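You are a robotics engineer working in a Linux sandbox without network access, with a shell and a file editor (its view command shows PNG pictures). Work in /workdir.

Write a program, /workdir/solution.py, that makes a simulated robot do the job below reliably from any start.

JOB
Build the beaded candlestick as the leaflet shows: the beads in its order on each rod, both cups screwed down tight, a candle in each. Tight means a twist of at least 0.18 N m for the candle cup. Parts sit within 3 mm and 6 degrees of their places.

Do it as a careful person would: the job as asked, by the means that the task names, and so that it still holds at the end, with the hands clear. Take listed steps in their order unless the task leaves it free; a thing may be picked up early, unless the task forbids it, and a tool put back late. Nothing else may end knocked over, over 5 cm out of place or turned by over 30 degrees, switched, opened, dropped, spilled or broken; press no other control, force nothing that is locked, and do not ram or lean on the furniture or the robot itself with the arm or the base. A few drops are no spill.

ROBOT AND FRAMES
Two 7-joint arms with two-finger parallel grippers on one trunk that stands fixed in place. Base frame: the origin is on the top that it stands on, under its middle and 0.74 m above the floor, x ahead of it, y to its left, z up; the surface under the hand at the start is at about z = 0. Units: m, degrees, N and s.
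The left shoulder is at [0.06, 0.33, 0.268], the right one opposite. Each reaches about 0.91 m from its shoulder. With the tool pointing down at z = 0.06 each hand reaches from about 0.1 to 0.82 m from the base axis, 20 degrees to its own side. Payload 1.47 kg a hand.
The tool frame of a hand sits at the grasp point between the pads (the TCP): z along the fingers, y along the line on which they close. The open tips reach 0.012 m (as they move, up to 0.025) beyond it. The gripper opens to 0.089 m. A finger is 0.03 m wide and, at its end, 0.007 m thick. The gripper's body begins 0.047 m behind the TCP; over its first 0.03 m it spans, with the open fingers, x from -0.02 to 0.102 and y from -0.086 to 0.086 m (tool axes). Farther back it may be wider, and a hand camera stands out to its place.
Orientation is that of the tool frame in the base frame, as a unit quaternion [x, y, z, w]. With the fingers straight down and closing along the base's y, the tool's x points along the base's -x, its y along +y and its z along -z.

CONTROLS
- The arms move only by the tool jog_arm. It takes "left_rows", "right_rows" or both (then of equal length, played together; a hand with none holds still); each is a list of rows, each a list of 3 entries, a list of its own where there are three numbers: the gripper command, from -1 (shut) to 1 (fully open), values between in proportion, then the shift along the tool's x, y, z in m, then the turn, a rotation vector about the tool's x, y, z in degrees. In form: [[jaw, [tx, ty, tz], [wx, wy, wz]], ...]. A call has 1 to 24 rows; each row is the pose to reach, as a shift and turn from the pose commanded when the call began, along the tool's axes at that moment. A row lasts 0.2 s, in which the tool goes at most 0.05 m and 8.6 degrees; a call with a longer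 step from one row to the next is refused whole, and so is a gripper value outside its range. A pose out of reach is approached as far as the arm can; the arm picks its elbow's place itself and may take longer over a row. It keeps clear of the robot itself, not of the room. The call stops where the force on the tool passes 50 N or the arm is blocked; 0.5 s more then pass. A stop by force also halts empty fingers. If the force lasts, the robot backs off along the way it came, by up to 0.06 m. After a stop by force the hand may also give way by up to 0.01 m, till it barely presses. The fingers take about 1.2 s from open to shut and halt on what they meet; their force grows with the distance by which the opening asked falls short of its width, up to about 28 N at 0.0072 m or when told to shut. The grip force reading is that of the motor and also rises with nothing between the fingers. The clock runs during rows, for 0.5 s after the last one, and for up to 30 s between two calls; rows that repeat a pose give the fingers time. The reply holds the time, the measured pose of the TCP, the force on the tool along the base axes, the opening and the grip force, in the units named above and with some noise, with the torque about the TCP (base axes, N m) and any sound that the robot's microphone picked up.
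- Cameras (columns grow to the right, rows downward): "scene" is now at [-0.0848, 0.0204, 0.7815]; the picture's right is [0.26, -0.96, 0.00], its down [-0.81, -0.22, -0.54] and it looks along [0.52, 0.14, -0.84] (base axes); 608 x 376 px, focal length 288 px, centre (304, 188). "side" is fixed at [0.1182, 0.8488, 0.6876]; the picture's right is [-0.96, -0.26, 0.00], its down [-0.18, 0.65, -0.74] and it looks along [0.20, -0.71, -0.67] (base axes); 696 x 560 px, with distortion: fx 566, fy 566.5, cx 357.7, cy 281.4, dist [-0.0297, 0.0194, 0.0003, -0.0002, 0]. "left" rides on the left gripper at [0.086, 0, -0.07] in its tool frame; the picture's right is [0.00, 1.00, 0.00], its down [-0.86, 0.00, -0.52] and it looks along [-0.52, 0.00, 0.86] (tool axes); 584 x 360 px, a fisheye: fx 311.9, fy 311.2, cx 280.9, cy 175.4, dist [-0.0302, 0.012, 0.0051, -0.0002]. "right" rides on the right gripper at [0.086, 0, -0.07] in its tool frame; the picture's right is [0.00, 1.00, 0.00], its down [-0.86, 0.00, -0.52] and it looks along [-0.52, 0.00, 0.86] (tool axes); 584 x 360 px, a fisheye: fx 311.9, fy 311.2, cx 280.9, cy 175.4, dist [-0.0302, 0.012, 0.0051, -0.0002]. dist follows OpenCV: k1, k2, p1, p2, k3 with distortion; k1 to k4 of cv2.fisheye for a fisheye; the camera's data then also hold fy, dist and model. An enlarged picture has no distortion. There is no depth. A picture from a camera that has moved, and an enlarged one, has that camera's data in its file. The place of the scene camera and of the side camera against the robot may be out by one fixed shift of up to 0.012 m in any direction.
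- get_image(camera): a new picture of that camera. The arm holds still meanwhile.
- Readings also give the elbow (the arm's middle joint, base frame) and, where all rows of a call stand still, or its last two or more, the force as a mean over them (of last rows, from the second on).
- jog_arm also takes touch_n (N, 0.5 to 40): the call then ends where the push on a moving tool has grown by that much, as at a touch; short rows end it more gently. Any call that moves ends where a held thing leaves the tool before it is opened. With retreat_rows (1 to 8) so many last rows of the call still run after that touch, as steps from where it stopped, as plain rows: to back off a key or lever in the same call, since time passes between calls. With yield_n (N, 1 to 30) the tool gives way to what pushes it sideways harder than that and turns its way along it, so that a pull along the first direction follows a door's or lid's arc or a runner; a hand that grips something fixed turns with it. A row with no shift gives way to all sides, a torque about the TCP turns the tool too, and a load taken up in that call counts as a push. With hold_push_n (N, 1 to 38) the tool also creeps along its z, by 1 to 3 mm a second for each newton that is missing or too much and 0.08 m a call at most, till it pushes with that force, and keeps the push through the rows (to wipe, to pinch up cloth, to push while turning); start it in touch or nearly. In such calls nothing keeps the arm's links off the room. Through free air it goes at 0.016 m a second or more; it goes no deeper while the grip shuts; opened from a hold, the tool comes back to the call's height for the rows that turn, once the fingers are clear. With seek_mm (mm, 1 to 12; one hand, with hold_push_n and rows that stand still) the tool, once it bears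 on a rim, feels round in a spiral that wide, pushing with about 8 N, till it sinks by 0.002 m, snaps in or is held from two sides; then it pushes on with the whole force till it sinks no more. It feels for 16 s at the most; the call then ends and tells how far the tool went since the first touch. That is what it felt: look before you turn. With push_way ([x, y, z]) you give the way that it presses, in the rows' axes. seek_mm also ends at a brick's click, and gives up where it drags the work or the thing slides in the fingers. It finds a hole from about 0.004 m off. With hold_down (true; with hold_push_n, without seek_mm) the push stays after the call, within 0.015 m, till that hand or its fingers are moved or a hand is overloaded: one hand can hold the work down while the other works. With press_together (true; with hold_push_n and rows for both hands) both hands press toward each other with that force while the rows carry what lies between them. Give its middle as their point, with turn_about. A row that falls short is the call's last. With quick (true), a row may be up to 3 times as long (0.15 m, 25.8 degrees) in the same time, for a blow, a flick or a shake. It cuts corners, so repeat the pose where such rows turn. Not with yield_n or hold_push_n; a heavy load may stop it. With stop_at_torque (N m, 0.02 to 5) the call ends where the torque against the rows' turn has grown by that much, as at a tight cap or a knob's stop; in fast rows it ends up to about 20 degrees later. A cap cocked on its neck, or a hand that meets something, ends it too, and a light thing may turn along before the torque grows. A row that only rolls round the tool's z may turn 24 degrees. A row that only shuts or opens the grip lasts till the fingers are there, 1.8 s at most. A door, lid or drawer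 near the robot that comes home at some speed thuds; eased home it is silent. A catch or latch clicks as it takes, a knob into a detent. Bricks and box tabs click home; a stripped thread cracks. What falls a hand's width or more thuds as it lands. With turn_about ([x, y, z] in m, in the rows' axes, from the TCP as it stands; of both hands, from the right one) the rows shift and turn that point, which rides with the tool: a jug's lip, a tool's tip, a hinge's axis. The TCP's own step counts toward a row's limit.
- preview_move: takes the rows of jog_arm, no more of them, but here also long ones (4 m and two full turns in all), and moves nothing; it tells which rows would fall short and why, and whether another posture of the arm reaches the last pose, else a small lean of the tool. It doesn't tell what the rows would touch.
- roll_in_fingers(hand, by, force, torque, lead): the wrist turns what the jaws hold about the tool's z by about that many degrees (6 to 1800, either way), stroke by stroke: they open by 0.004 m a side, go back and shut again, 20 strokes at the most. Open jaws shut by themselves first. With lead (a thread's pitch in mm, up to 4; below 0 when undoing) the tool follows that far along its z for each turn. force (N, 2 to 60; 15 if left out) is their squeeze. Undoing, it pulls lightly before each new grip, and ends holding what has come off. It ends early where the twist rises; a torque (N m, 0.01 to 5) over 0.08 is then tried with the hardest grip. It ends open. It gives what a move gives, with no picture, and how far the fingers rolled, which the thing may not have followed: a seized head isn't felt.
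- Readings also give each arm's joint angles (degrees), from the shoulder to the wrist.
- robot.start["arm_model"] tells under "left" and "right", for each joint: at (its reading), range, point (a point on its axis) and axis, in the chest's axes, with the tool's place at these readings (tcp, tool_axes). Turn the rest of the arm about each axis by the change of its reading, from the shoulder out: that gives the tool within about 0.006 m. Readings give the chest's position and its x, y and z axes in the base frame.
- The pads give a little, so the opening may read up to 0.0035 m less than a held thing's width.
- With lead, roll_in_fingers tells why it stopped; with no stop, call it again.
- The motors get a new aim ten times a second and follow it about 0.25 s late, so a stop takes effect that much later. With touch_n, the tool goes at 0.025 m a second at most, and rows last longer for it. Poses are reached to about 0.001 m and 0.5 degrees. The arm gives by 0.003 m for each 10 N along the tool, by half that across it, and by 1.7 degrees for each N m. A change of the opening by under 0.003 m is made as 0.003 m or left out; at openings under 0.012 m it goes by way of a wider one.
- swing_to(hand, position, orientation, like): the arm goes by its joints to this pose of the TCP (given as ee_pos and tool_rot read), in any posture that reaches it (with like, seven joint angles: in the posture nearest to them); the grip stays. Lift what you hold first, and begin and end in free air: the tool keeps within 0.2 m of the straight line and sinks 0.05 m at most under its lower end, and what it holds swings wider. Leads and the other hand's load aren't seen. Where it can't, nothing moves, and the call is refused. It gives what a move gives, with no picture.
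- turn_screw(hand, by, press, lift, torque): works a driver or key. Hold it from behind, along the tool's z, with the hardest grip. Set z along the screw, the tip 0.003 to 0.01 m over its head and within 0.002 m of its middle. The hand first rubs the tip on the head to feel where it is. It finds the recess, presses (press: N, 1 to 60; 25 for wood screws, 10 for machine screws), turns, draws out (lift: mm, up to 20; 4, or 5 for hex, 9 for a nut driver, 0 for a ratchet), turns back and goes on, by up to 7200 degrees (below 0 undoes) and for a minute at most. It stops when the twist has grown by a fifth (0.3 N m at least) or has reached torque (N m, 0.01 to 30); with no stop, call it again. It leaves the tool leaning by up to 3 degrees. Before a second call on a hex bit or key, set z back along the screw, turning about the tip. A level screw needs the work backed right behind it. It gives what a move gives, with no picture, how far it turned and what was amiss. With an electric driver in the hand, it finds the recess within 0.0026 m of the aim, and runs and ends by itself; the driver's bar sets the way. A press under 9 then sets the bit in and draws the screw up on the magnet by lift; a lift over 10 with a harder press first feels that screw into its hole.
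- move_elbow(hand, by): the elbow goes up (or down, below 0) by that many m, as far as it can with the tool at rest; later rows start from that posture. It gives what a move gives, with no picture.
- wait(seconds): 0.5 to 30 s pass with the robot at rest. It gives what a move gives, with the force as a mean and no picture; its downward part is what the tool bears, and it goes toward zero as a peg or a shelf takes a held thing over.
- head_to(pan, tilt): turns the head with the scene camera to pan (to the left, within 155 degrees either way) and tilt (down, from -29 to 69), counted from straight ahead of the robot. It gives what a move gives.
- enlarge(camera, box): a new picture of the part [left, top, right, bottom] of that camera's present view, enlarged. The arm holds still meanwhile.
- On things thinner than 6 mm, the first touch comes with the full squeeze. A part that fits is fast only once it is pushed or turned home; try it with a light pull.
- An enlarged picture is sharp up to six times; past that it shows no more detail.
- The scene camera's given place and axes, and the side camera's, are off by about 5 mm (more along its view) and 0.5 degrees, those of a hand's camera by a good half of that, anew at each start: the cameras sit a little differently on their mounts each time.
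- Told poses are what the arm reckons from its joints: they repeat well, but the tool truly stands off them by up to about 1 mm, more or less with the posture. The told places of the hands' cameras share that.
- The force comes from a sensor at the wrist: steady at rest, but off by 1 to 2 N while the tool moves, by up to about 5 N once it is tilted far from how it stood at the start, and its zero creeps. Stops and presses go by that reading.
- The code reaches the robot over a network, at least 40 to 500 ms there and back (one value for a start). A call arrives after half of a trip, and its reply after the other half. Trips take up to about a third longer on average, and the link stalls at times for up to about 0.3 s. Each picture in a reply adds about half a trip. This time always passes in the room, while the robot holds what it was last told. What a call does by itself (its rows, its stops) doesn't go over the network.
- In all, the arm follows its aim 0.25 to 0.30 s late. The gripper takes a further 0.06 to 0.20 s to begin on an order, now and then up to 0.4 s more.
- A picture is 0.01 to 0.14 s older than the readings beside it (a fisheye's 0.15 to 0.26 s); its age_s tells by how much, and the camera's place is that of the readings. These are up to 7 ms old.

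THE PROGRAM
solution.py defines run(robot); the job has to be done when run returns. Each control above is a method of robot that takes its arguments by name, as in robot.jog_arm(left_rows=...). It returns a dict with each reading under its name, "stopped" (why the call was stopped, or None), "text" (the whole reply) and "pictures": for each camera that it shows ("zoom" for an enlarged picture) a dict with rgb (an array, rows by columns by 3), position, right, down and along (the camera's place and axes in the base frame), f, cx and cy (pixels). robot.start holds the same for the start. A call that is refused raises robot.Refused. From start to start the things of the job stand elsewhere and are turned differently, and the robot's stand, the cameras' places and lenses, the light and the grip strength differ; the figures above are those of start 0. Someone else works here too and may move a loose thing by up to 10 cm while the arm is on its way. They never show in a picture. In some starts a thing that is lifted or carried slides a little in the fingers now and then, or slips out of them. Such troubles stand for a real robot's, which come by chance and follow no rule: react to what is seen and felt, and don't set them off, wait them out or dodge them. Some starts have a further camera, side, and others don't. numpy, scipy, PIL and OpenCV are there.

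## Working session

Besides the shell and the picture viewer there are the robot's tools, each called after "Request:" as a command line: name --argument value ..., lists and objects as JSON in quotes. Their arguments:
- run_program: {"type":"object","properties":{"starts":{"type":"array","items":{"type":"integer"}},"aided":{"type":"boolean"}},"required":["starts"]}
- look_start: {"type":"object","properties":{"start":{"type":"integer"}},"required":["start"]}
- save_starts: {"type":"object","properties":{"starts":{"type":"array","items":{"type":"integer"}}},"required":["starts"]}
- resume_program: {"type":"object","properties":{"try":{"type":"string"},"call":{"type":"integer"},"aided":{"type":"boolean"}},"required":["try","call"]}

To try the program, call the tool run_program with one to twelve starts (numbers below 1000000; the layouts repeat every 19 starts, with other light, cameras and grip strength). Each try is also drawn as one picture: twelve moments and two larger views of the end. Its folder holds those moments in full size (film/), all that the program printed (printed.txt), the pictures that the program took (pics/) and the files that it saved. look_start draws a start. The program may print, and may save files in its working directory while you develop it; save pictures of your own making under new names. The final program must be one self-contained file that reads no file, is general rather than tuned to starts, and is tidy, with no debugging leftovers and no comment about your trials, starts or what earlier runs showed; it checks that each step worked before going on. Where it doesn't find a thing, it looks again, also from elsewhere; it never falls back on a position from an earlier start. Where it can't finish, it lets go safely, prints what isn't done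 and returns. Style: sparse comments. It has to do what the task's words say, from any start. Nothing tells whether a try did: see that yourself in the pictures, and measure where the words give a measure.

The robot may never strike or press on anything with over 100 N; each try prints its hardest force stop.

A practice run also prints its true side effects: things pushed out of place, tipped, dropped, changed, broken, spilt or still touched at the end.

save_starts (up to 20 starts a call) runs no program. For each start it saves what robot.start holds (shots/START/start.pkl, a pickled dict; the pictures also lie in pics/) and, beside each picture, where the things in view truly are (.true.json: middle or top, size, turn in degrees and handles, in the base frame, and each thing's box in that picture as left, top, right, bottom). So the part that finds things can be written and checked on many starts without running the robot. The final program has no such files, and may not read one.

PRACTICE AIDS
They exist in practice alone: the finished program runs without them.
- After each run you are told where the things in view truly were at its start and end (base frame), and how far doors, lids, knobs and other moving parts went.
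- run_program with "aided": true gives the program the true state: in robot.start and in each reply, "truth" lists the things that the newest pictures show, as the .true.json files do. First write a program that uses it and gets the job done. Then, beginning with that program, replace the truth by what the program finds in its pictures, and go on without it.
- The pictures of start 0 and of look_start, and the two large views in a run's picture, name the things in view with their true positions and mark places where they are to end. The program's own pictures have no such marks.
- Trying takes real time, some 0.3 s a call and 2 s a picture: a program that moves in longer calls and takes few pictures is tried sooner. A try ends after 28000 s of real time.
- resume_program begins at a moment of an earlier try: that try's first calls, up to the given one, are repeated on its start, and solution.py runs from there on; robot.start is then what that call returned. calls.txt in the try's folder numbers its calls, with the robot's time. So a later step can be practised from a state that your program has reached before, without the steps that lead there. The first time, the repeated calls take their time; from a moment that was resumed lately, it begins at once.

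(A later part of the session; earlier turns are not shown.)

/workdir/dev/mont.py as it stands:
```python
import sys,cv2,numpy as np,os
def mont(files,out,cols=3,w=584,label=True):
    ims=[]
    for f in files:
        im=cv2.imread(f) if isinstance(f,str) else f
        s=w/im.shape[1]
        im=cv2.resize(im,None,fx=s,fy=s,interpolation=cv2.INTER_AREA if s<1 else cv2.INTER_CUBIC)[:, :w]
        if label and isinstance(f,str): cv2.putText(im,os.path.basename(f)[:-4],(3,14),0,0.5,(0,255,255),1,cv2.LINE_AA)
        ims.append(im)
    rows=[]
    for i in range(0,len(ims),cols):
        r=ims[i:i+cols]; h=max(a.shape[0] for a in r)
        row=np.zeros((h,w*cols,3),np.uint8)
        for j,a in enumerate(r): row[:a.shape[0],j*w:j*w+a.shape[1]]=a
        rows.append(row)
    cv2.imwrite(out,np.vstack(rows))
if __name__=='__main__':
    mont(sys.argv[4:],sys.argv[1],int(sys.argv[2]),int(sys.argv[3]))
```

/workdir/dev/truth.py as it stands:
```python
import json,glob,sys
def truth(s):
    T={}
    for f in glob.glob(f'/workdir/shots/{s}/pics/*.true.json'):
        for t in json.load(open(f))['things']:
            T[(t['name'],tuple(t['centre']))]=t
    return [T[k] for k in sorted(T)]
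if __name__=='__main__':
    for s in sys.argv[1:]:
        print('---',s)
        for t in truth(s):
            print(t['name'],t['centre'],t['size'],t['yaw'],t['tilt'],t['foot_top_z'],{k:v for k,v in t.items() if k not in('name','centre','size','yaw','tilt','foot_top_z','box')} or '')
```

```bash
cd /workdir; cat src/45_find.py src/50_rig.py
```

```text
# ---------------------------------------------------------------- finding things

BOARD_HALF, BOARD_TOP = (0.095, 0.13), 0.009
PLATE_HALF, PLATE_TOP = (0.09, 0.0375), 0.014
CELL = 0.0025
TABLE = np.moveaxis(np.mgrid[0.02:0.62:CELL, -0.5:0.74:CELL, 0:1][..., 0], 0, -1)


def grid(span, step):
    """Level shifts up to a span."""
    count = int(span / step)
    return step * np.mgrid[-count:count + 1, -count:count + 1, 0:1].reshape(3, -1).T


def wall_place(views, across, along, axis):
    """Where the grey top gives way to a warmer wall, or None."""
    points = np.zeros((len(across), len(along), 3))
    points[..., axis], points[..., 1 - axis] = across[:, None], along
    values = np.hstack([np.where(v.shows(points), v.tones(points, 1.0)[..., 1:].sum(-1), np.nan) for v in views])
    known = np.isfinite(values).sum(1) > 8
    if known.sum() < 24:
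        return None
    rise = np.convolve(np.nanmedian(values[known], 1), np.repeat([1, -1], 10) / 10, "valid")
    return across[known][rise.argmax() + 10] if rise.max() > 0.03 else None


def side_wall(views):
    return wall_place(views, np.arange(-0.38, -0.68, -0.002), np.arange(0.2, 0.55, 0.004), 1)


def back_wall(views, side):
    return wall_place(views, np.arange(0.5, 0.86, 0.002), np.r_[side + 0.05:side + 0.36:0.004, 0.56:0.72:0.004], 0)


def find_leaflet(views, near, span, step):
    """The middle and yaw of the leaflet's front edge, by the paper being brighter than what lies round it."""
    side, rise = np.array([0, Room.LEAFLET_HALF, 0]), 0.6 * Room.LEAFLET_RISE
    points, ways = segments(np.array([(side + rise, side), (side, -side), (-side, rise - side)]), 0.012)
    inward = 0.8 * step * np.cross(unit(np.cross(rise, side)), ways)
    shifts = np.mgrid[-span[0]:span[0]:step, -span[1]:span[1]:step, 0:1].reshape(3, -1).T
    views = [view for view in views if view.shows(near + points).any()]
    found = []
    for yaw in np.radians(np.arange(-8, 8.1, 1.0)):
        pairs = near + shifts[:, None, None] + np.array([points + inward, points - inward]) @ about(2, yaw).T
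        total, seen = 0.0, 8
        for view in views:
            shown, bright = view.shows(pairs).all(1), view.tones(pairs, 1.5)[..., 0]
            total, seen = total + (shown * np.tanh(5 * (bright[:, 0] - bright[:, 1]))).sum(1), seen + shown.sum(1)
        score = total / seen - 1.2 * np.linalg.norm(shifts, axis=1) - 0.3 * abs(yaw)
        found.append((score.max(), near + shifts[score.argmax()], yaw))
    return max(found, key=lambda guess: guess[0])[1:]


def level_map(views, z, value):
    """The mean over the views of value(view, points) on the table's grid at heights z, and how many views show each cell."""
    points = TABLE + np.multiply.outer(z + 0 * TABLE[..., 0], UP)
    total, seen = np.zeros(TABLE.shape[:2], complex), np.zeros(TABLE.shape[:2])
    for view in views:
        shown = view.shows(points)
        if shown.any():
            total[shown] += value(view, points[shown])
            seen += shown
    return total / np.maximum(seen, 1), seen


def slab_guesses(views, half, top, taken, count):
    """The best places for a flat box's outline, by edges that don't belong to the slabs already taken."""
    def lines(view, points):
        blur = view.blur_for(view.at * (1, 1, 0), 0.001)
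        strengths = [view.edge(*view.normals(points, about(2, a)[:, 0]), blur) for a in np.arange(4) * np.pi / 4]
        field = np.dot(np.transpose(strengths), (1, 1j, -1, -1j))
        return field / (np.abs(field) + 0.06)

    field, _ = level_map(views, top, lines)
    for slab in taken:
        field[slab.outside(TABLE) < 0.006] = 0
    reach = int(np.hypot(*half) / CELL) + 2
    yaws, scores = np.radians(np.arange(-90, 90, 2.0)), []
    for yaw in yaws:
        points, ways = Slab((0, 0), yaw, half, top).rim(CELL / 2)
        kernel = np.zeros((2 * reach + 1,) * 2, np.float32)
        np.add.at(kernel, tuple(np.round(points[:, :2] / CELL).astype(int).T + reach), np.round((ways @ about(2, yaw))[:, 0] ** 2) * 2 - 1)
        scores.append(cv2.filter2D(np.float32((field * np.exp(-2j * yaw)).real), -1, kernel / len(points), borderType=cv2.BORDER_CONSTANT))
    scores, slabs = np.array(scores), []
    for _ in range(count):
        k, i, j = np.unravel_index(scores.argmax(), scores.shape)
        slabs.append(fit_slab(views, Slab(TABLE[i, j, :2], yaws[k], half, top), (0.003, 0.002, 0.0012)))
        slabs[-1].score = scores[k, i, j]
        scores[:, slabs[-1].outside(TABLE) < 0.6 * min(half)] = 0
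    return slabs


def fit_slab(views, slab, reaches):
    points, ways = Slab((0, 0), 0, slab.half, slab.top).rim(0.004)

    def outline(view, at, R):
        rim = at + points @ R.T
        facing = (np.cross(ways, UP) @ R.T * (view.at - rim)).sum(1) > 0
        return rim - np.outer(facing, slab.top * UP), ways @ R.T

    fit = Fit(views, outline, np.r_[slab.middle, 0], about(2, slab.yaw), (0.004, 0.004, 1e-4, 1e-4, 1e-4, 0.04),
              reaches, (0.0005, 0.001))
    return Slab(fit.at[:2], math.atan2(fit.R[1, 0], fit.R[0, 0]), slab.half, slab.top)


def ground(slabs, points):
    """The height of what lies under the points."""
    return np.max([0 * points[..., 0]] + [slab.top * (slab.outside(points) < 0) for slab in slabs], 0)


def directions(tilts, step):
    """Unit vectors at the given tilts from the vertical, about a step apart (degrees)."""
    found = []
    for tilt in np.radians(tilts):
        yaws = np.linspace(0, 2 * np.pi, max(round(360 * math.sin(tilt) / step), 1), endpoint=False)
        found.append(about(2, yaws) @ (math.sin(tilt), 0, math.cos(tilt)))
    return np.vstack(found)


def likely_axes(kind):
    if kind.is_bead:
        axes = directions((0, 45, 90), 40)
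        return axes[(axes[:, 2] > 0.1) | (axes[:, 1] > -0.01)]
    return {DISH: directions((0, 24, 180), 18), CUP: directions((0, 90, 180), 24), CANDLE: directions((0, 90), 10)}[kind]


def all_axes(kind):
    if kind.is_bead:
        axes = directions(np.arange(0, 91, 18), 20)
        return axes[(axes[:, 2] > 0.1) | (axes[:, 1] > -0.01)]
    if kind is DISH:
        return directions((0, 10, 20, 30, 160, 180), 11)
    return directions((0, 20, 65, 78, 90, 102, 115, 180), 14) if kind is CUP else directions((0, 8, 80, 90, 100), 8)


def resting_height(kind, slabs, at, axis):
    skin = kind.skin @ frame_on(axis).T
    skin = skin[skin[:, 2] < skin[:, 2].min() + 0.014]
    lowest = skin[skin[:, 2].argmin()] * (1, 1, 0) - kind.depth_below(axis) * UP
    skin = np.vstack([lowest, skin[::len(skin) // 60 + 1]])
    return (ground(slabs, at[..., None, :] + skin) - skin[:, 2]).max(-1)


def colour_match(kind, view, points, leeway=0.0):
    tone = view.tones(points, 2.2) - view.grey
    tone = np.concatenate([tone, tone[..., 2:] - tone[..., 1:2]], -1)
    inside = np.minimum(tone - kind.colour[:, 0], kind.colour[:, 1] - tone) / (0.3, 0.1, 0.1, 0.08)
    return np.clip(inside.min(-1) + 0.5 + leeway, 0, 1)


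def colour_share(kind, views, at, axis, near):
    """How much of a part's body has its kind's colour; near views get leeway for the hand's shadow."""
    heights = np.linspace(kind.bottom, -kind.bottom, 7)[1:-1]
    radii = 0.72 * np.interp(heights, *kind.outer.T[::-1])
    points = at + circles(np.column_stack([radii, heights]), 10)[0] @ frame_on(axis).T
    return (sum((colour_match(kind, view, points, 1.0 * near) * view.shows(points)).sum() for view in views)
            / (sum(view.shows(points).sum() for view in views) + 5))


def pose_scores(shape, views, at, axes, size):
    """For n poses, the length of outline that lies on edges less that which doesn't, and the share that does."""
    total, found, seen = np.zeros((3, len(at)))
    for view in views:
        half = np.array(view.rgb.shape[1::-1]) / 2
        rows = np.flatnonzero((np.abs(view.project(at) - half) < 1.12 * half).all(1))
        for part in np.array_split(rows, len(rows) // 3000 + 1) if len(rows) else ():
            points, ways, length = shape.edges(view, at[part], axes[part])
            uv, normal = view.normals(points, ways)
            strength, shown = view.edge(uv, normal, view.blur_for(at[part[0]], size)), sample(view.open, uv, True)
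            support = (shown * strength / (strength + 0.15)).mean(-1)
            total[part] += length * (support - 0.25 * shown.mean(-1))
            found[part] += support
            seen[part] += shown.mean(-1)
    return total / (seen + 0.5), found / (seen + 0.15)


class Part:
    def __init__(self, kind, at, axis, edges=0.0, colour=0.0):
        self.kind, self.at, self.axis, self.edges, self.colour = kind, at, axis, edges, colour
        self.balls = as_balls(at + kind.skin @ frame_on(axis).T, 0.0005)
        self.failed, self.seen_closely = [], False

    @property
    def score(self):
        return self.edges * min(self.colour / 0.5, 1) ** 0.7

    def reluctance(self, grasp):
        """What a grasp costs for being in doubt, or like those that failed."""
        return 0.3 * (not self.seen_closely) + sum(
            0.4 + (np.trace(grasp.R.T @ R) > 2.7) * (1 + (unit(grasp.lift) @ unit(lift) > 0.97)) for R, lift in self.failed)


def locate(kind, views, slabs, at, axes, span, near=False):
    """The part that rests near a place, upright or with its axis near one of the given ones."""
    views = [view for view in views if view.shows(at + kind.hull).any()] or views[:1]
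    step, slack, height_error = (0.0013, (0.0003, 0.001), 0.0012) if near else (0.0018, (0.0007, 0.004), 0.001)
    shifts, axes = grid(span, step), np.vstack([UP, axes[axes[:, 2] < 0.999]])
    places = np.array([(at + shifts) * (1, 1, 0) + np.outer(resting_height(kind, slabs, at + shifts, axis), UP) for axis in axes])
    coarse, _ = pose_scores(kind, views, places.reshape(-1, 3), np.repeat(axes, len(shifts), 0), step / 2)
    coarse, fits = coarse.reshape(len(axes), -1), []
    for tried in range(min(5 if near else 4, len(axes))):
        k = coarse.max(1).argmax() if tried else 0
        fit = Fit(views, kind.outline, places[k, coarse[k].argmax()], frame_on(axes[k]),
                  [0.003, 0.003, height_error] + [0.2 if tried else 0.002] * 3, (0.002, 0.0014, 0.001, 0.0007, 0.0005)[:4 + near], slack)
        length = np.mean([kind.edges(view, fit.at, fit.R[:, 2])[2] for view, _ in fit.shifts])
        steady = not tried or not 0.25 < abs(fit.R[2, 2]) < (0.995 if kind is CUP else 2)
        fits.append((length * (fit.share - 0.25 - (0 if steady else 0.04 if near or kind is DISH else 0.1)), fit))
        alike = axes @ axes[k]
        coarse[(np.abs(alike) if kind.is_bead else alike) > (0.97 if kind is DISH or not tried else 0.9)] = -1
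    fit = max(fits, key=lambda pair: pair[0])[1]
    axis = fit.R[:, 2]
    if abs(axis[2]) > math.cos(math.radians(9 if kind.is_bead else 3)):
        axis = UP * (1 if kind.is_bead else np.sign(axis[2]))
    shown = max(view.shows(kind.outline(view, fit.at, fit.R)[0]).mean() for view in views)
    return Part(kind, fit.at, axis, fit.share * min(shown + 0.2, 1), colour_share(kind, views, fit.at, axis, near))


def settled(part, slabs, at):
    """The part at a place, but at its resting height where that is near."""
    rest = resting_height(part.kind, slabs, at, part.axis)
    return Part(part.kind, np.r_[at[:2], rest if abs(rest - at[2]) < 0.003 else at[2]], part.axis, part.edges, part.colour)


def nearby_axes(kind, axis):
    if kind.is_bead or kind is CUP:
        return all_axes(kind)
    axes = directions((0, 12, 24) if kind is DISH else (0, 7, 14), 10) @ frame_on(axis).T
    return axes if kind is DISH else np.vstack([axes, -axes])


def candidates(kind, views, slabs, free):
    """Possible parts of a kind on the free cells of the table's grid, the most likely first."""
    cells, places, axes, cues = [], [], [], {}
    for axis in likely_axes(kind):
        level = 0.01 if kind.is_bead else round(float(kind.depth_below(axis)), 2)
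        if level not in cues:
            cue, _ = level_map(views, ground(slabs, TABLE) + level, lambda view, points: colour_match(kind, view, points))
            cues[level] = cv2.GaussianBlur(cue.real, (0, 0), 0.3 * kind.radius / CELL)
        cue = cues[level] * free
        spots = (cue > 0.22) & (cue > 0.6 * cv2.dilate(cue, np.ones((9, 9))))
        at = TABLE[spots] + np.multiply.outer(ground(slabs, TABLE[spots]) + kind.depth_below(axis), UP)
        cells.append(cue[spots])
        places.append(at)
        axes.append(axis + 0 * at)
    cues, places, axes = (np.concatenate(values) for values in (cells, places, axes))
    length, share = pose_scores(kind, views, places, axes, 0.0012)
    score = (length + 0.02) * share * np.minimum(cues, 0.6)
    while len(score) and score.max() > 0:
        best = score.argmax()
        yield locate(kind, views, slabs, places[best], nearby_axes(kind, axes[best]), 0.004 if kind.is_bead else 0.0075)
        score[np.linalg.norm((places - places[best])[:, :2], axis=1) < 1.1 * kind.radius] = 0


def overlap(a, b):
    """Whether two parts would take up the same room."""
    cores = [part.at + np.linspace(-1, 1, 7)[:, None] * part.axis * max(part.kind.height / 2 - 0.008, 0) for part in (a, b)]
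    apart = np.linalg.norm((cores[0][:, None] - cores[1])[..., :2], axis=2).min()
    return apart < 0.65 * (a.kind.radius + b.kind.radius)


def find_parts(views, slabs, free, wanted, vacant):
    """Up to the wanted number of each kind, the surest first; those that a close look didn't find count for less."""
    def busy(view, points):
        xx, _, yy = view.filtered(contrast, view.blur_for(view.at * (1, 1, 0), 0.0012), view.project(points)).T
        return (xx + yy) / (xx + yy + 0.15 ** 2)

    edges, _ = level_map(views, ground(slabs, TABLE) + 0.01, busy)
    guesses = []
    for kind, count in wanted.items():
        near_edges = cv2.GaussianBlur(edges.real, (0, 0), 0.7 * kind.radius / CELL) > 0.08
        sure = []
        for tried, part in enumerate(candidates(kind, views, slabs, free & near_edges) if count else ()):
            part.edges *= 0.7 ** sum(gone.kind is kind and overlap(gone, part) for gone in vacant)
            guesses.append(part)
            if part.score > 0.55 and not any(overlap(part, known) for known in sure):
                sure.append(part)
            if tried >= count + (1 if len(sure) >= count else 11):
                break
        for part in sure if len(sure) <= count else ():
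            free = free & (np.linalg.norm((TABLE - part.at)[..., :2], axis=-1) > kind.radius)
    parts = []
    for part in sorted(guesses, key=lambda part: -part.score):
        if (part.score > 0.2 and sum(p.kind is part.kind for p in parts) < wanted[part.kind]
                and not any(overlap(part, p) for p in parts)):
            parts.append(settled(part, slabs, part.at))
    return parts


def table_tone(views):
    """The bare table's brightness and colour cast in one camera's pictures."""
    points = TABLE[20:180:4, ::4]
    tone = np.vstack([view.tones(points, 1.5)[view.shows(points)] for view in views])
    tone = tone[tone[:, 0] <= max(5.45, np.median(tone[:, 0]))]
    return np.median(tone[tone[:, 2] <= np.median(tone[:, 2])], 0)


def locate_closely(part, views, slabs):
    """The part as near views show it; where they don't at first, the search is widened."""
    kind = part.kind
    seen = locate(kind, views, slabs, part.at, all_axes(kind), 0.006, near=True)
    if seen.score > 0.5 and np.linalg.norm(seen.at - part.at) < 0.005:
        return seen
    rough = locate(kind, views, slabs, part.at, likely_axes(kind), 0.02)
    again = [locate(kind, views, slabs, guess.at, all_axes(kind), 0.004, near=True) for guess in (seen, rough)]
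    return max([seen] + again, key=lambda guess: guess.score)


def locate_held(hold, views):
    """Where a held part sits in the fingers, and the share of its outline found. A bead is too small to show its distance."""
    kind, views, (at, axis) = hold.kind, [view.in_hand() for view in views], hold.taken
    sight = unit(at - MOUNT_AT)
    frame = np.stack([np.cross((0, 1, 0), sight), (0, 1, 0), sight], 1)
    across, along = np.mgrid[-0.012:0.0121:0.0005, -0.008:0.0081:0.004].reshape(2, -1)
    places = at + np.outer(across, frame[:, 0]) + np.outer(along, sight)
    sideways = (0,) if kind in (CUP, CANDLE) else (0, -4, 4, -8, 8, -12, 12, -16, 16)
    axes = np.array([about(1, math.radians(a)) @ unit(axis + (0, math.radians(b), 0))
                     for b, a in product(sideways, (0, *range(-45, 46, 5)))])
    doubt = np.minimum(angle_between(axes, axis) / hold.play, 4) / 20
    support = pose_scores(kind, views, np.tile(places, (len(axes), 1)), np.repeat(axes, len(places), 0), 0.0004)[1]
    support, fits = support.reshape(len(axes), -1) - 6 * np.abs(across) - 6 * np.abs(along), []
    for k in (0, *np.argsort(doubt / 3 - support.max(1))[:6]):
        i = support[k].argmax()
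        fit = Fit(views, kind.outline, places[i], frame_on(axes[k]), (0.001, 0.0005, 1e-5, 0.02, 0.02, 0.02),
                  (0.001, 0.0006, 0.0004, 0.0003), (1e-5, 0.002), frame)
        farther = 0 if kind.is_bead else 0.65 * (along[i] + fit.shifts[0][1] @ sight)
        fits.append((fit.share - doubt[k] - 8 * abs(across[i]), fit.at + (farther - along[i]) * sight, fit.R[:, 2], fit.share))
    best = max(fits, key=lambda fit: fit[0])
    note("held", "across %.1f along %.1f turn %.0f" % (1000 * (best[1] - at) @ frame[:, 0], 1000 * (best[1] - at) @ sight, angle_between(best[2], axis)), "%.2f vs %.2f" % (best[3], fits[0][3]))
    return max(fits, key=lambda fit: fit[0])[1:]


def locate_upright(shape, views, at, span):
    """The fit of an upright shape near a place."""
    shifts, fits = grid(span, 0.0005), []
    support = pose_scores(shape, views, at + shifts, UP + 0 * shifts, 0.0003)[1] - 4 * np.linalg.norm(shifts, axis=1)
    for _ in range(4):
        shift = shifts[support.argmax()]
        fits.append(Fit(views, shape.outline, at + shift, np.eye(3), (0.002, 0.002, 0.0008, 0.01, 0.01, 0.01),
                        (0.0009, 0.0006, 0.0004, 0.0003), (0.0001, 0.0005)))
        support[np.linalg.norm(shifts - shift, axis=1) < 0.0008] = -1
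    return max(fits, key=lambda fit: fit.share - 4 * np.linalg.norm(fit.at - at))


def sits_at(part, views):
    """Whether an upright part shows near its place. Brass mirrors too much to be told by its colour."""
    fit = locate_upright(part.kind, views, part.at, 0.007)
    colour = 1 if part.kind in (DISH, CUP) else colour_share(part.kind, views, fit.at, UP, True)
    note("confirm", (fit.at - part.at) * 1000, "%.2f %.2f" % (fit.share, colour))
    return fit.share > 0.28 and fit.share * colour > 0.15


# ---------------------------------------------------------------- moving and looking

HANDS = ("left", "right")
FELL_SHORT = "the arm fell short"


class Trouble(Exception):
    """A step didn't work; the caller looks again and tries another way."""


def other(hand):
    return HANDS[hand == "left"]


class Rig:
    """The robot, with the poses and openings that it was last told."""

    def __init__(self, robot):
        self.robot, self.state = robot, robot.start
        self.aim = {hand: self.pose(hand) for hand in HANDS}
        self.opening = {hand: self.width(hand) for hand in HANDS}
        self.offset = {camera: np.zeros(6) for camera in HANDS + ("scene",)}
        self.grey, self.rng = {}, np.random.default_rng(0)

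    def call(self, name, **arguments):
        try:
            reply = getattr(self.robot, name)(**arguments)
        except self.robot.Refused as refusal:
            raise Trouble(f"{name} was refused: {refusal}") from None
        if "left_ee_pos" in reply:
            self.state = reply
        return reply

    def pose(self, hand):
        return np.array(self.state[hand + "_ee_pos"]), Rotation.from_quat(self.state[hand + "_tool_rot"]).as_matrix()

    def joints(self, hand):
        return np.radians(self.state[hand + "_joint angles"])

    def width(self, hand):
        return self.state[hand + "_gripper_width"]

    def force(self, hand):
        return np.array(self.state[hand + "_contact_force"])

    def twist(self, hand):
        return self.state[hand + "_wrist_torque"][2]

    def balls(self, hand):
        return whole_arm_balls(hand, self.joints(hand), self.width(hand))

    def jaw(self, hand):
        return float(np.clip(2 * self.opening[hand] / FULL_OPEN - 1, -1, 1))

    def grip(self, hand, opening):
        self.opening[hand] = min(opening, FULL_OPEN)
        self.call("jog_arm", **{hand + "_rows": [[self.jaw(hand), [0, 0, 0], [0, 0, 0]]] * 2})
        return self.width(hand)

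    def line(self, hand, p, R=None, speed=0.15, **options):
        """A straight move of the tool; returns why it was stopped, or None."""
        R = self.aim[hand][1] if R is None else R
        while True:
            p0, R0 = self.aim[hand]
            shift, turn = R0.T @ (p - p0), Rotation.from_matrix(R0.T @ R).as_rotvec(degrees=True)
            count = int(max(np.linalg.norm(shift) / (0.2 * speed), np.linalg.norm(turn) / 7.5)) + 1
            shares = [min(i / count, 1) for i in range(1, min(count + 1, 24) + 1)]
            rows = [[self.jaw(hand), (shift * s).tolist(), (turn * s).tolist()] for s in shares]
            reply = self.call("jog_arm", **{hand + "_rows": rows}, **options)
            share = shares[-1]
            self.aim[hand] = p0 + share * (p - p0), R0 @ Rotation.from_rotvec(turn * share, degrees=True).as_matrix()
            missed = np.linalg.norm(self.pose(hand)[0] - self.aim[hand][0]) > 0.005
            if reply["stopped"] or missed:
                self.aim[hand] = self.pose(hand)
                return reply["stopped"] or FELL_SHORT
            if share == 1:
                return None

    def swing(self, space, headroom, goal, boxes):
        hand = space.hand
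        route = joint_route(space, headroom, self.joints(hand), goal, boxes, self.rng)
        if route is None:
            raise Trouble("no clear way for the arm")
        legs = list(zip(route, route[1:]))
        while legs:
            a, b = legs.pop(0)
            origins, axes = link_frames(hand, np.linspace(a, b, 9))
            tcp, R, halves = origins[6], axes[6][-1], [(a, (a + b) / 2), ((a + b) / 2, b)]
            bow = np.linalg.norm(tcp - np.linspace(tcp[0], tcp[-1], 9), axis=1).max()
            sag = tcp[[0, -1], 2].min() - tcp[:, 2].min()
            # Long legs that turn a held thing over may be taken by a detour, which doesn't mind the room.
            tumble = angle_between(axes[6][:, 2], axes[6][0, 2]).max() * (self.opening[hand] == 0)
            if bow > 0.08 or sag > 0.02 or tumble > 30:
                legs[:0] = halves
                continue
            try:
                stop = self.call("swing_to", hand=hand, position=tcp[-1].tolist(), like=np.degrees(b).tolist(),
                                 orientation=Rotation.from_matrix(R).as_quat().tolist())["stopped"]
                self.aim[hand] = tcp[-1], R
            except Trouble:
                if np.abs(b - a).max() > 0.3:
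                    legs[:0] = halves
                    continue
                stop = self.line(hand, tcp[-1], R)
            elbows = link_frames(hand, np.array([b, self.joints(hand)]))[0][2]
            if stop or np.linalg.norm(elbows[0] - elbows[1]) > 0.04 or abs(self.joints(hand)[5] - b[5]) > 0.3:
                self.aim[hand] = self.pose(hand)
                raise Trouble(f"the swing went astray: {stop}")

    def enlarge(self, camera, box):
        reply = self.call("enlarge", camera=camera, box=[int(round(edge)) for edge in box])
        view = View(reply["pictures"]["zoom"], self.offset[camera])
        view.camera, view.grey = camera, self.grey.get(camera, view.grey)
        view.hide_balls(TRUNK_BALLS - (0, 0, 0, 0.003))
        for hand in HANDS:
            view.hide_balls(self.balls(hand)[:(BALL_LINK <= 4).sum() if hand == camera else None])
        if camera in HANDS:
            view.width = self.width(camera)
            view.hide_hand(view.width)
        return view

    def look(self, hand, points):
        """An enlarged picture that takes in the points."""
        p, R = self.pose(hand)
        pixels = fisheye_pixel((points - p) @ R)
        half = max(np.ptp(pixels, axis=0).max() / 2 + 12, 48)
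        middle = np.clip((pixels.min(0) + pixels.max(0)) / 2, 12, np.subtract(FISHEYE_SIZE, 12))
        return self.enlarge(hand, np.r_[np.maximum(middle - half, 0), np.minimum(middle + half, FISHEYE_SIZE)])


def fisheye_pixel(local):
    """Where points of the tool's frame show in the hand's camera."""
    c = (local - MOUNT_AT) @ MOUNT_AXES.T
    angle = np.arctan2(np.hypot(c[..., :1], c[..., 1:2]), c[..., 2:])
    return (281, 175) + 312 * angle * (1 - 0.025 * angle ** 2) * unit(c[..., :2])
```

```bash
cd /workdir; cat src/55_world.py src/60_plan.py; sed -n 272,292p src/70_job.py
```

```text
# ---------------------------------------------------------------- what stands on the table

TALL, SHORT = 0, 1
ROD_NAMES = ("tall", "short")
LEAFLET_ORDER = ((SPACER, ROUND, DISC, BARREL, DISC, ROUND, SMALL, SPACER, DISH, CUP),
                 (SPACER, BARREL, DISC, SMALL, ROUND, SPACER, DISH, CUP))
TIP_HEIGHTS, FIRST_SEAT, CUP_ENTRY, THREAD_DEGREES = (0.172, 0.136), 0.017, 0.002, 2100
PEGS = list(product((-0.06, 0, 0.06), (-0.1, -0.043, 0.014))) + [(0.008, 0.088), (-0.058, 0.088)]
RING = (0.066, 0.088)


class Stand:
    """The base plate with its two rods and what is on them."""

    def __init__(self):
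        self.stacks, self.tips = ([], []), []
        self.turned, self.tight, self.tried = [0, 0], [False, False], []

    def reluctance(self, hand, R):
        """What a hand's pose at the candlestick costs for being like those already tried in this step."""
        return sum(0.8 + 4 * (np.trace(R.T @ before.R) > 2.6) for before in self.tried if before.hand == hand)

    def stand_on(self, plate, way):
        self.tips = [plate.world((way * x, 0), z) for x, z in zip((0.05, -0.05), TIP_HEIGHTS)]

    @property
    def plate(self):
        along = self.tips[TALL] - self.tips[SHORT]
        return Slab(np.mean(self.tips, 0)[:2], math.atan2(along[1], along[0]), PLATE_HALF, PLATE_TOP)

    def seats(self, rod):
        """The height of each part's bottom, and of the next one's."""
        seats = [FIRST_SEAT]
        for kind in self.stacks[rod]:
            if kind is CUP and not self.tight[rod]:
                seats[-1] = np.interp(self.turned[rod], (0, THREAD_DEGREES), (TIP_HEIGHTS[rod] - CUP_ENTRY, seats[-1]))
            seats.append(seats[-1] + {DISH: 0.005, CUP: 0.015}.get(kind, kind.height))
        return seats

    def parts(self, rod):
        return [Part(kind, np.r_[self.tips[rod][:2], seat - kind.bottom], UP)
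                for kind, seat in zip(self.stacks[rod], self.seats(rod))]

    def mouth(self, rod):
        """Where the next part's bottom enters: the rod's tip or the cup's rim."""
        if CUP in self.stacks[rod]:
            return self.parts(rod)[self.stacks[rod].index(CUP)].at + CUP.top * UP
        return self.tips[rod]

    def landmark(self, rod):
        """The shape by which the mouth is found, and its place."""
        if CUP in self.stacks[rod]:
            return CUP, self.mouth(rod) - CUP.top * UP
        bare = TIP_HEIGHTS[rod] - self.seats(rod)[-1]
        return next(end for end in ROD_ENDS if -end.bottom < bare), self.tips[rod]

    def balls(self, rod):
        tip = self.tips[rod]
        shaft = np.linspace(tip - 0.003 * UP, tip * (1, 1, 0), 50)
        collar = tip * (1, 1, 0) + circles((0.011, FIRST_SEAT), 16)[0]
        return np.vstack([as_balls(shaft, 0.003), as_balls(collar, 0)] + [part.balls for part in self.parts(rod)])

    @property
    def top(self):
        return max([TIP_HEIGHTS[TALL]] + [part.at[2] + part.kind.top for rod in (TALL, SHORT) for part in self.parts(rod)[-1:]])

    def support(self, views):
        """How well the pictures show the rods' ends and the uppermost parts where they are thought to be."""
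        shifts, total = grid(0.004, 0.001), 0.0
        for rod in (TALL, SHORT):
            for shape, at in [self.landmark(rod)] + [(part.kind, part.at) for part in self.parts(rod)[-1:]]:
                total += pose_scores(shape, views, at + shifts, UP + 0 * shifts, 0.0006)[1].max()
        return total


class World:
    def __init__(self, room):
        self.room, self.stand, self.boards, self.parts, self.surveys = room, Stand(), [], [], 0
        self.vacant, self.board_shifts = [], [0, 0]

    @property
    def slabs(self):
        return self.boards + ([self.stand.plate] if self.stand.tips else [])

    def on_board(self, k, spots):
        return self.boards[k].world(np.multiply(spots, (1, 1 if k else -1)), BOARD_TOP)

    def things(self, but=None):
        """Balls round everything on the table."""
        balls = [part.balls for part in self.parts if part is not but]
        balls += [as_balls(slab.rim(0.005)[0] - 0.003 * UP, 0) for slab in self.slabs]
        ring = circles([(0.017, 0.016), (0.012, 0.016), (0.017, 0.008)], 22)[0]
        for k in range(len(self.boards)):
            balls += [as_balls(self.on_board(k, PEGS) + 0.004 * UP, 0.0025), as_balls(self.on_board(k, RING) + ring, 0.0005)]
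        balls += [self.stand.balls(rod) for rod in range(len(self.stand.tips))]
        return np.vstack(balls + [np.zeros((0, 4))])

    def headroom(self):
        """Large balls over wherever the rods may be, to keep the swings above them."""
        middle = self.stand.plate.middle if self.stand.tips else (0.3, 0.13)
        return as_balls(grid(0.1, 0.05) + np.r_[middle, self.stand.top - 0.055], 0.055)

    def read(self, views, held):
        """Finds the boards, the base and the loose parts."""
        self.boards = sorted(slab_guesses(views, BOARD_HALF, BOARD_TOP, [], 2), key=lambda board: board.middle[1])
        options = []
        for plate, way in product(slab_guesses(views, PLATE_HALF, PLATE_TOP, self.boards, 2), (1, -1)):
            self.stand.stand_on(plate, way)
            options.append((self.stand.support(views) + 2 * plate.score, self.stand.tips))
        self.stand.tips = max(options, key=lambda option: option[0])[1]
        free = self.room.gap(TABLE) > 0.005
        for foot in ((0, 0, 0), *SHOULDER.values()):
            free &= np.linalg.norm((TABLE - foot)[..., :2], axis=-1) > 0.066
        for rod, tip in enumerate(self.stand.tips):
            free &= np.linalg.norm((TABLE - tip)[..., :2], axis=-1) > 0.018
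            for view, part in product(views, self.stand.parts(rod)):
                view.hide(part.at + 1.1 * part.kind.hull)
        used = self.stand.stacks[TALL] + self.stand.stacks[SHORT] + held
        wanted = {kind: kind.count - used.count(kind) for kind in KINDS}
        before, self.parts = self.parts, find_parts(views, self.slabs, free, wanted, self.vacant)
        for (i, part), old in product(enumerate(self.parts), before):
            apart = np.linalg.norm(part.at - old.at)
            if apart < 0.003 and old.seen_closely and old.kind is part.kind:
                self.parts[i] = old
            elif apart < 0.01:
                part.failed = old.failed


# ---------------------------------------------------------------- choosing grasps

LEANS = np.arange(-90, 51, 10)
SIGHT_LEAN = -46
GRIP_HEIGHTS = {DISH: (0.004,), CUP: (0.007,), CANDLE: (0.018, 0.006, -0.006, -0.018)}
PAD_OFFSETS = (-0.0122, -0.011, -0.008, -0.004, 0, 0.004, 0.008, 0.011, 0.0122)
PAD_DEPTHS = (0.016, 0.012, 0.009, 0.007, 0.0055, 0.0045, 0.0036)
FINGER_PLAY = 0.004

Grasp = namedtuple("Grasp", "cost part p R lift hold widths style")
Style = namedtuple("Style", "placer rise slant play least")
Approach = namedtuple("Approach", "cost hand q high low R")


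class Hold:
    """A part between the fingers, in the tool's frame; play is how far its axis may have been misjudged (degrees)."""

    def __init__(self, kind, at, axis, play=3.0):
        self.kind, self.at, self.axis, self.play = kind, at, axis, play
        self.taken, self.failures = (at, axis), 0

    @property
    def key(self):
        return tuple(np.round(np.r_[self.at * 10, self.axis], 2))

    @property
    def bottom(self):
        return self.at + self.kind.bottom * self.axis

    @property
    def hull(self):
        return self.at + self.kind.hull @ frame_on(self.axis).T

    @property
    def balls(self):
        reach = max(self.kind.height / 2 - 0.6 * self.kind.radius, 0)
        return as_balls(self.at + np.linspace(-reach, reach, 6)[:, None] * self.axis, 1.08 * self.kind.radius)

    @property
    def boxes(self):
        skin = self.at + self.kind.skin @ frame_on(self.axis).T
        slices = np.array_split(skin[skin[:, 0].argsort()], 4)
        low, high = np.array([piece.min(0) for piece in slices]), np.array([piece.max(0) for piece in slices])
        middles, halves = hand_boxes(2 * self.kind.radius)
        return np.vstack([middles, (low + high) / 2]), np.vstack([halves, (high - low) / 2 + 0.001])

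    @property
    def releasing(self):
        return hand_boxes(2 * (self.kind.radius + FINGER_PLAY), 2 * self.kind.radius)


def turn_between(a, b):
    """The least rotation that takes one direction to another."""
    normal = np.cross(a, b)
    return Rotation.from_rotvec(unit(normal) * math.atan2(np.linalg.norm(normal), a @ b)).as_matrix()


def away_from_robot(at, slant):
    """The way up from a place; near one of the robot's feet it leans outward."""
    outward = (at - FEET) * (1, 1, 0)
    return UP + slant * np.interp(np.linalg.norm(outward, axis=1), (0.13, 0.21), (1, 0)) @ unit(outward)


def grip_widths(kind, axis):
    """The least and the most that a part may measure between the fingers, for its axis in the tool's frame."""
    if abs(axis[1]) < 0.15:
        return 2 * kind.radius, 2 * kind.radius
    if abs(axis[1]) > 0.98:
        return kind.height, kind.height + 0.003
    return min(kind.height, 2 * kind.radius), 2 * kind.size


def grasp_options(part, space, style):
    """Grasps that stay above the ground, with what they cost before clearance counts. They close across the part's axis
    and come from its top; those without a placer only serve to move it, and need do neither."""
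    kind, away, rough, options = part.kind, away_from_robot(part.at, style.slant), not style.placer, []
    frames = [(part.axis, False)] + [(-part.axis, False)] * (kind.is_bead or rough)
    if rough and (kind.is_bead or kind is CUP) and abs(part.axis[2]) < 0.99:
        frames.append((UP, True))
    for (up, any_way), lean in product(frames, LEANS):
        spots = np.array(list(product((0,) if any_way else GRIP_HEIGHTS.get(kind, (0,)), PAD_OFFSETS, PAD_DEPTHS)))
        margin = np.minimum(0.0147 - np.abs(spots[:, 1]), spots[:, 2] - 0.001)
        spot_cost = 1.6 * (np.maximum(0.009 - margin, 0) / 0.0055) ** 2 + 4 * np.abs(spots[:, 1]) - 10 * spots[:, 2]
        spot_cost += 60 * np.maximum(-0.006 - spots[:, 0], 0) + 0.8 * abs(math.sin(math.radians(lean - SIGHT_LEAN)))
        side = unit(np.cross(UP if not any_way else part.axis, up) + (1e-6, 0, 0))
        R = np.stack([side, np.cross(up, side), up], 1) @ about(2, np.radians(np.arange(0, 360, 15))) @ tool_down(0, lean)
        for R in R[(R[:, 2, 2] < -0.3) & (np.abs(R[:, 2, 1]) < 0.55)]:
            axis = (up if kind.is_bead and not any_way else part.axis) @ R
            widths = grip_widths(kind, axis)
            corners = pad_corners(widths, style.play)
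            middles = np.column_stack([spots[:, 1], 0 * margin, tip_reach(widths[0]) - spots[:, 2]]) - spots[:, :1] * axis
            p, lowest = part.at - middles @ R.T, corners[np.argsort(corners @ R[2])[:24]] @ R.T
            clear = (space.ground_gap(p[:, None] + lowest).min(1) > 0.0002).reshape(-1, len(PAD_DEPTHS))
            cost = spot_cost + 1.5 * abs(R[2, 1]) + abs(math.sin(2 * math.asin(0.99 * axis[1]))) + 0.4 * any_way
            lift = away - R[:, 1] * (away @ R[:, 1])
            for i in (len(PAD_DEPTHS) * np.arange(len(clear)) + clear.argmax(1))[clear.any(1)]:
                options.append(Grasp(cost[i], part, p[i], R, lift / max(lift[2], 0.4), Hold(kind, middles[i], axis), widths, style))
    return options


@cache
def closing_boxes(widths, play):
    return hand_boxes(widths[1] + 2 * play, widths[0])


@cache
def pad_corners(widths, play):
    return box_corners(closing_boxes(widths, play))


def with_clearance(grasps, space):
    """Those of one part's grasps that the hand can come down to, with a cost for tight ones."""
    kept = []
    for widths in {grasp.widths for grasp in grasps}:
        group = [grasp for grasp in grasps if grasp.widths == widths]
        part, style = group[0].part, group[0].style
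        boxes, gap = closing_boxes(widths, style.play), np.full(len(group), 1.0)
        p, R, lift = (np.array(column) for column in zip(*(grasp[2:5] for grasp in group)))
        for rise in (0, 0.012, 0.006, 0.019, 0.028, 0.04, 0.06):
            rows = np.flatnonzero(gap > style.least)
            if len(rows):
                at = p[rows] + rise * lift[rows]
                own = boxes_to_balls(at, R[rows], (boxes[0][4:], boxes[1][4:]), part.balls)
                gap[rows] = np.minimum.reduce([gap[rows], space.hand_gap(at, R[rows], boxes, 0.01), np.where(own > 0, 1, -1)])
        kept += [grasp._replace(cost=grasp.cost + 1.2 * (max(0.006 - g, 0) / 0.006) ** 2)
                 for grasp, g in zip(group, gap) if g > style.least]
    return kept


def approach(space, low, R, shift, boxes, near):
    """A posture at a shift from a tool pose from which the arm comes straight to it, or None."""
    high = low + shift
    for q, cost in zip(*ranked_postures(space, high, R, boxes, near)):
        end, share = follow_line(space, q, low, R, boxes)
        if share == 1:
            return Approach(cost + 20 * max(0.02 - space.arm_gap(end[None], boxes)[0], 0), space.hand, q, high, low, R)
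    return None


class Placer:
    """Finds how a hand lowers a held part onto one rod."""

    def __init__(self, stand, rod, spaces, near, margin=0.0005):
        self.stand, self.rod, self.spaces, self.near, self.margin = stand, rod, spaces, near, margin
        self.mouth, self.seat = stand.mouth(rod), stand.seats(rod)[-1]
        self.own, self.hover = stand.balls(rod), stand.top + 0.025
        self.postures, self.depths, self.plans = {}, {}, {}

    def tcp(self, hold, R, z):
        """Where the tool is with the part's bottom over the mouth at heights z."""
        return self.mouth * (1, 1, 0) + np.multiply.outer(z, UP) - R @ hold.bottom

    def heights(self, kind):
        """The heights of the part's bottom from where it may first be let go down to where it is home."""
        if kind is CUP:
            return np.array([self.mouth[2] - CUP_ENTRY - 0.002])
        first = max(self.mouth[2] - (0.014 if kind is CANDLE else 0.025), self.seat + 0.005)
        return np.linspace(first, self.seat + 0.001, int((first - self.seat) / 0.004) + 2)

    def fall_cost(self, kind, z):
        fall = z - self.heights(kind)[-1]
        return 5 * fall + 25 * max(fall - 0.06, 0)

    def least(self, kind, z):
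        """The gap to keep; only the way in, which can't be spared, may be tighter."""
        return np.where(z < self.heights(kind)[0] - 1e-6, 0.002, self.margin)

    def deepest(self, hold):
        """How low the part gets before the hand meets this rod or its beads, or None."""
        if hold.key not in self.depths:
            R, z = frame_on(hold.axis).T, self.heights(hold.kind)
            clear = np.cumprod(boxes_to_balls(self.tcp(hold, R, z), R, hold.releasing, self.own) > self.least(hold.kind, z))
            self.depths[hold.key] = z[clear.sum() - 1] if clear[0] else None
        return self.depths[hold.key]

    def ranked(self, hand, hold):
        if (hand, hold.key[3:]) not in self.postures:
            found = []
            for R in about(2, np.radians(np.arange(0, 360, 20))) @ frame_on(hold.axis).T:
                q, cost = ranked_postures(self.spaces[hand], self.tcp(hold, R, self.hover), R, hold.boxes, self.near[hand])
                found += [(c + self.stand.reluctance(hand, R), posture, R) for c, posture in zip(cost[:3], q)]
            self.postures[hand, hold.key[3:]] = sorted(found, key=lambda option: option[0])
        return self.postures[hand, hold.key[3:]]

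    def lowest(self, hand, hold, q, R, start):
        """How low the part gets from a posture that holds it at a height over the mouth; None if not low enough."""
        space, deepest = self.spaces[hand], self.deepest(hold)
        if deepest is None:
            return None
        z = np.linspace(start, deepest, int((start - deepest) / 0.012) + 2)
        p = self.tcp(hold, R, z)
        need = np.minimum(0.007, boxes_to_balls(p, R, hold.releasing, self.own) - 1e-5)
        last = max(np.cumprod(space.hand_gap(p, R, hold.releasing, 0.005) > need).sum() - 1, 0)
        lowest = start + (z[last] - start) * follow_line(space, q, p[last], R, hold.boxes)[1]
        return lowest if lowest < self.heights(hold.kind)[0] + 1e-6 else None

    def plan(self, hand, hold):
        """The best approach, or None; its low end is where the part is let go."""
        if (hand, hold.key) not in self.plans:
            best, deepest = None, self.deepest(hold)
            for cost, q, R in self.ranked(hand, hold) if deepest else ():
                if best and 0.4 * cost + self.fall_cost(hold.kind, deepest) > best.cost - 0.05:
                    break
                lowest = self.lowest(hand, hold, q, R, self.hover)
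                if lowest and (not best or 0.4 * cost + self.fall_cost(hold.kind, lowest) < best.cost):
                    best = Approach(0.4 * cost + self.fall_cost(hold.kind, lowest), hand, q,
                                    self.tcp(hold, R, self.hover), self.tcp(hold, R, lowest), R)
            self.plans[hand, hold.key] = best
        return self.plans[hand, hold.key]


def choose_grasp(parts, spaces_without, near, style):
    """The best grasp on any of the parts and the approach to it, or None."""
    placer, spaces = style.placer, {part: spaces_without(part) for part in parts}
    options = [grasp._replace(cost=grasp.cost + part.reluctance(grasp))
               for part in parts for grasp in grasp_options(part, spaces[part][None], style)]
    options.sort(key=lambda grasp: grasp.cost)
    best, best_cost, reaches = None, np.inf, {}
    for start in range(0, len(options), 200):
        if options[start].cost + 0.9 > best_cost:
            break
        chunk = []
        for part in parts:
            own = [grasp for grasp in options[start:start + 200] if grasp.part is part]
            chunk += with_clearance(own, spaces[part][None])
        if placer:
            chunk = [grasp for grasp in chunk if placer.deepest(grasp.hold)]
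        fall = [placer.fall_cost(grasp.hold.kind, placer.deepest(grasp.hold)) if placer else 0 for grasp in chunk]
        for extra, grasp in sorted(zip(fall, chunk), key=lambda pair: pair[0] + pair[1].cost):
            if grasp.cost + extra + 0.7 > best_cost:
                break
            for hand in HANDS:
                key, space = (hand, grasp.part, grasp.R.tobytes()), spaces[grasp.part][hand]
                if key not in reaches:
                    boxes, shift = closing_boxes(grasp.widths, style.play), style.rise * grasp.lift
                    free = space.hand_gap(np.linspace(grasp.p, grasp.p + shift, 12), grasp.R, boxes, 0.01).min() > style.least
                    reaches[key] = free and approach(space, grasp.p, grasp.R, shift, boxes, near[hand])
                down = reaches[key]
                if not down or grasp.cost + extra + 0.4 * down.cost + 0.2 > best_cost:
                    continue
                onto = placer.plan(hand, grasp.hold) if placer else down._replace(cost=0)
                if onto and grasp.cost + 0.4 * down.cost + onto.cost < best_cost:
                    best, best_cost = (grasp, down), grasp.cost + 0.4 * down.cost + onto.cost
    return best


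def visible_share(p, R, boxes, balls, targets):
    """For the tool at n places, the share of the target points that its camera sees past the hand and the balls."""
    local = (targets - p[:, None]) @ R
    rays = MOUNT_AT + (local - MOUNT_AT)[:, :, None] * np.linspace(0.15, 0.95, 28)[:, None]
    gap = reduce(np.minimum, (box_distance(np.moveaxis(rays, -1, 0), *box) for box in list(zip(*boxes))[:11]))
    for ball in balls:
        gap = np.minimum(gap, np.linalg.norm(rays - ball[:3], axis=-1) - ball[3])
    pixel = fisheye_pixel(local)
    return ((gap.min(-1) > 0.002) & (np.abs(pixel - (292, 180)) < (200, 160)).all(-1)).mean(1)
            raise Trouble(f"the {kind.name} lies otherwise than it seemed")
        grasp = min(alike, key=lambda option: option.cost + 60 * np.linalg.norm(option.hold.at - grasp.hold.at)
                    + 3 - np.trace(option.R.T @ grasp.R))
        (least, most), p, R = grasp.widths, grasp.p + shift, grasp.R
        if abs(rig.opening[hand] - most - 2 * style.play) > 0.001:
            rig.grip(hand, most + 2 * style.play)
        self.travel(down, p + np.outer((0.05, 0.08, down.high[2] - down.low[2]), grasp.lift), R)
        rig.line(hand, p, touch_n=5)
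        note("down", (rig.pose(hand)[0] - p) * 1000, rig.force(hand), "hold", grasp.hold.at, grasp.hold.axis)
        if rig.pose(hand)[0][2] > p[2] + 0.002:
            raise Trouble(f"the fingers didn't get round the {kind.name}")
        width = rig.grip(hand, 0)
        note("grip", width, rig.force(hand))
        if not least - 0.0025 < width < most + 0.0025:
            rig.grip(hand, max(most, width) + 2 * style.play)
            raise Lost(f"the fingers missed the {kind.name}")
        p, R = rig.pose(hand)
        self.held[hand] = Hold(kind, (seen.at - p) @ R * (1, 0, 1), grasp.hold.axis, 3.0 if seen.axis[2] == 1 else 10.0)
        world.parts.remove(shifted)
        self.rise(hand)
```

```bash
cd /workdir; cat dev/tr.py; cat dev/src.py; ls runs/036_start49 | head -20; ls runs/036_start49/film; du -sh runs; df -h . | tail -1
```

```text
"""tr.py run from to hand name: truth of the named thing nearest the hand, per call"""
import sys; sys.path.insert(0,'/workdir/dev')
from src import *
run,a,b,hand,name=sys.argv[1],int(sys.argv[2]),int(sys.argv[3]),sys.argv[4],sys.argv[5]
C=calls(run); last=None
for i in range(a,b+1):
    n,k,r=C[i]
    if hand+'_ee_pos' not in r: continue
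    p=np.array(r[hand+'_ee_pos']); R=Rotation.from_quat(r[hand+'_tool_rot']).as_matrix()
    T=[t for t in r.get('truth',[]) if name in t['name']]; B=[t for t in r.get('truth',[]) if 'base' in t['name']]
    s='%d %s p %s F %s w %.1f'%(i,n[:5],np.round(p*1000,1),r[hand+'_contact_force'],1000*r[hand+'_gripper_width'])
    if T:
        t=min(T,key=lambda t:np.linalg.norm(t['centre']-p)); s+=' | %s tilt %s loc %s'%(t['centre'],t['tilt'],np.round((t['centre']-p)@R*1000))
    if B: s+=' | B %s %s %s'%(B[0]['centre'][:2],B[0]['yaw'],B[0]['tilt'])
    if r.get('stopped'): s+=' STOP'
    print(' '.join(s.split()).replace(' 0.',' .').replace('[0.','[.').replace('-0.','-.').replace('[ ','['))
import glob,sys
sys.path.insert(0,'/workdir/dev')
for _f in sorted(glob.glob('/workdir/src/*.py')): exec(compile(open(_f).read(),_f,'exec'))
import pickle,time
def note(*a): pass
from mont import mont
from truth import truth
np.set_printoptions(precision=4,suppress=True,linewidth=200)
def calls(run):
    out=[]
    with open(f'/workdir/runs/{run}/calls.pkl','rb') as f:
        while True:
            try: out.append(pickle.load(f))
            except EOFError: return out
def decode(p):
    p=dict(p); p['rgb']=cv2.imdecode(np.frombuffer(p['rgb'],np.uint8),1)[...,::-1].copy(); return p
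def views_of(run,offsets=None):
    """(call index, camera, box, View, state) for each enlarge of a recorded run."""
    class Fake:
        Refused=Exception
    C=calls(run); f=Fake(); f.start=C[0][2]; rig=Rig(f); out=[]
    if offsets: rig.offset.update(offsets)
    for i,(n,k,r) in enumerate(C):
        if 'left_ee_pos' in r: rig.state=r
        if n=='enlarge' and 'refused' not in r:
            f.enlarge=lambda **kk: {'pictures':{'zoom':decode(r['pictures']['zoom'])}}
            v=rig.enlarge(k['camera'],k['box']); v.index=i; v.box=k['box']; v.state=rig.state; out.append(v)
    return out
def ortho(views,x0,x1,y0,y1,res,z):
    X,Y=np.meshgrid(np.arange(x1,x0,-res),np.arange(y1,y0,-res),indexing='ij'); P=np.stack([X,Y,0*X+z],-1)
    best=np.full(X.shape,-1.); img=np.zeros(X.shape+(3,),np.uint8)
    for v in views:
        w=np.where(v.shows(P),unit(v.at-P)[...,2],-2); m=w>best; img[m]=sample(v.rgb,v.project(P))[m]; best=np.maximum(best,w)
    return img[...,::-1].copy()
calls.pkl
calls.txt
cap.pkl
film
film.png
log.txt
pics
printed.txt
solution.py
00_0s.png
01_52s.png
02_113s.png
03_205s.png
04_328s.png
05_517s.png
06_717s.png
07_1007s.png
08_1240s.png
09_1553s.png
10_1835s.png
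11_2227s.png
8.3G	runs
/dev/vda        252G   10G   72G  13% /
```

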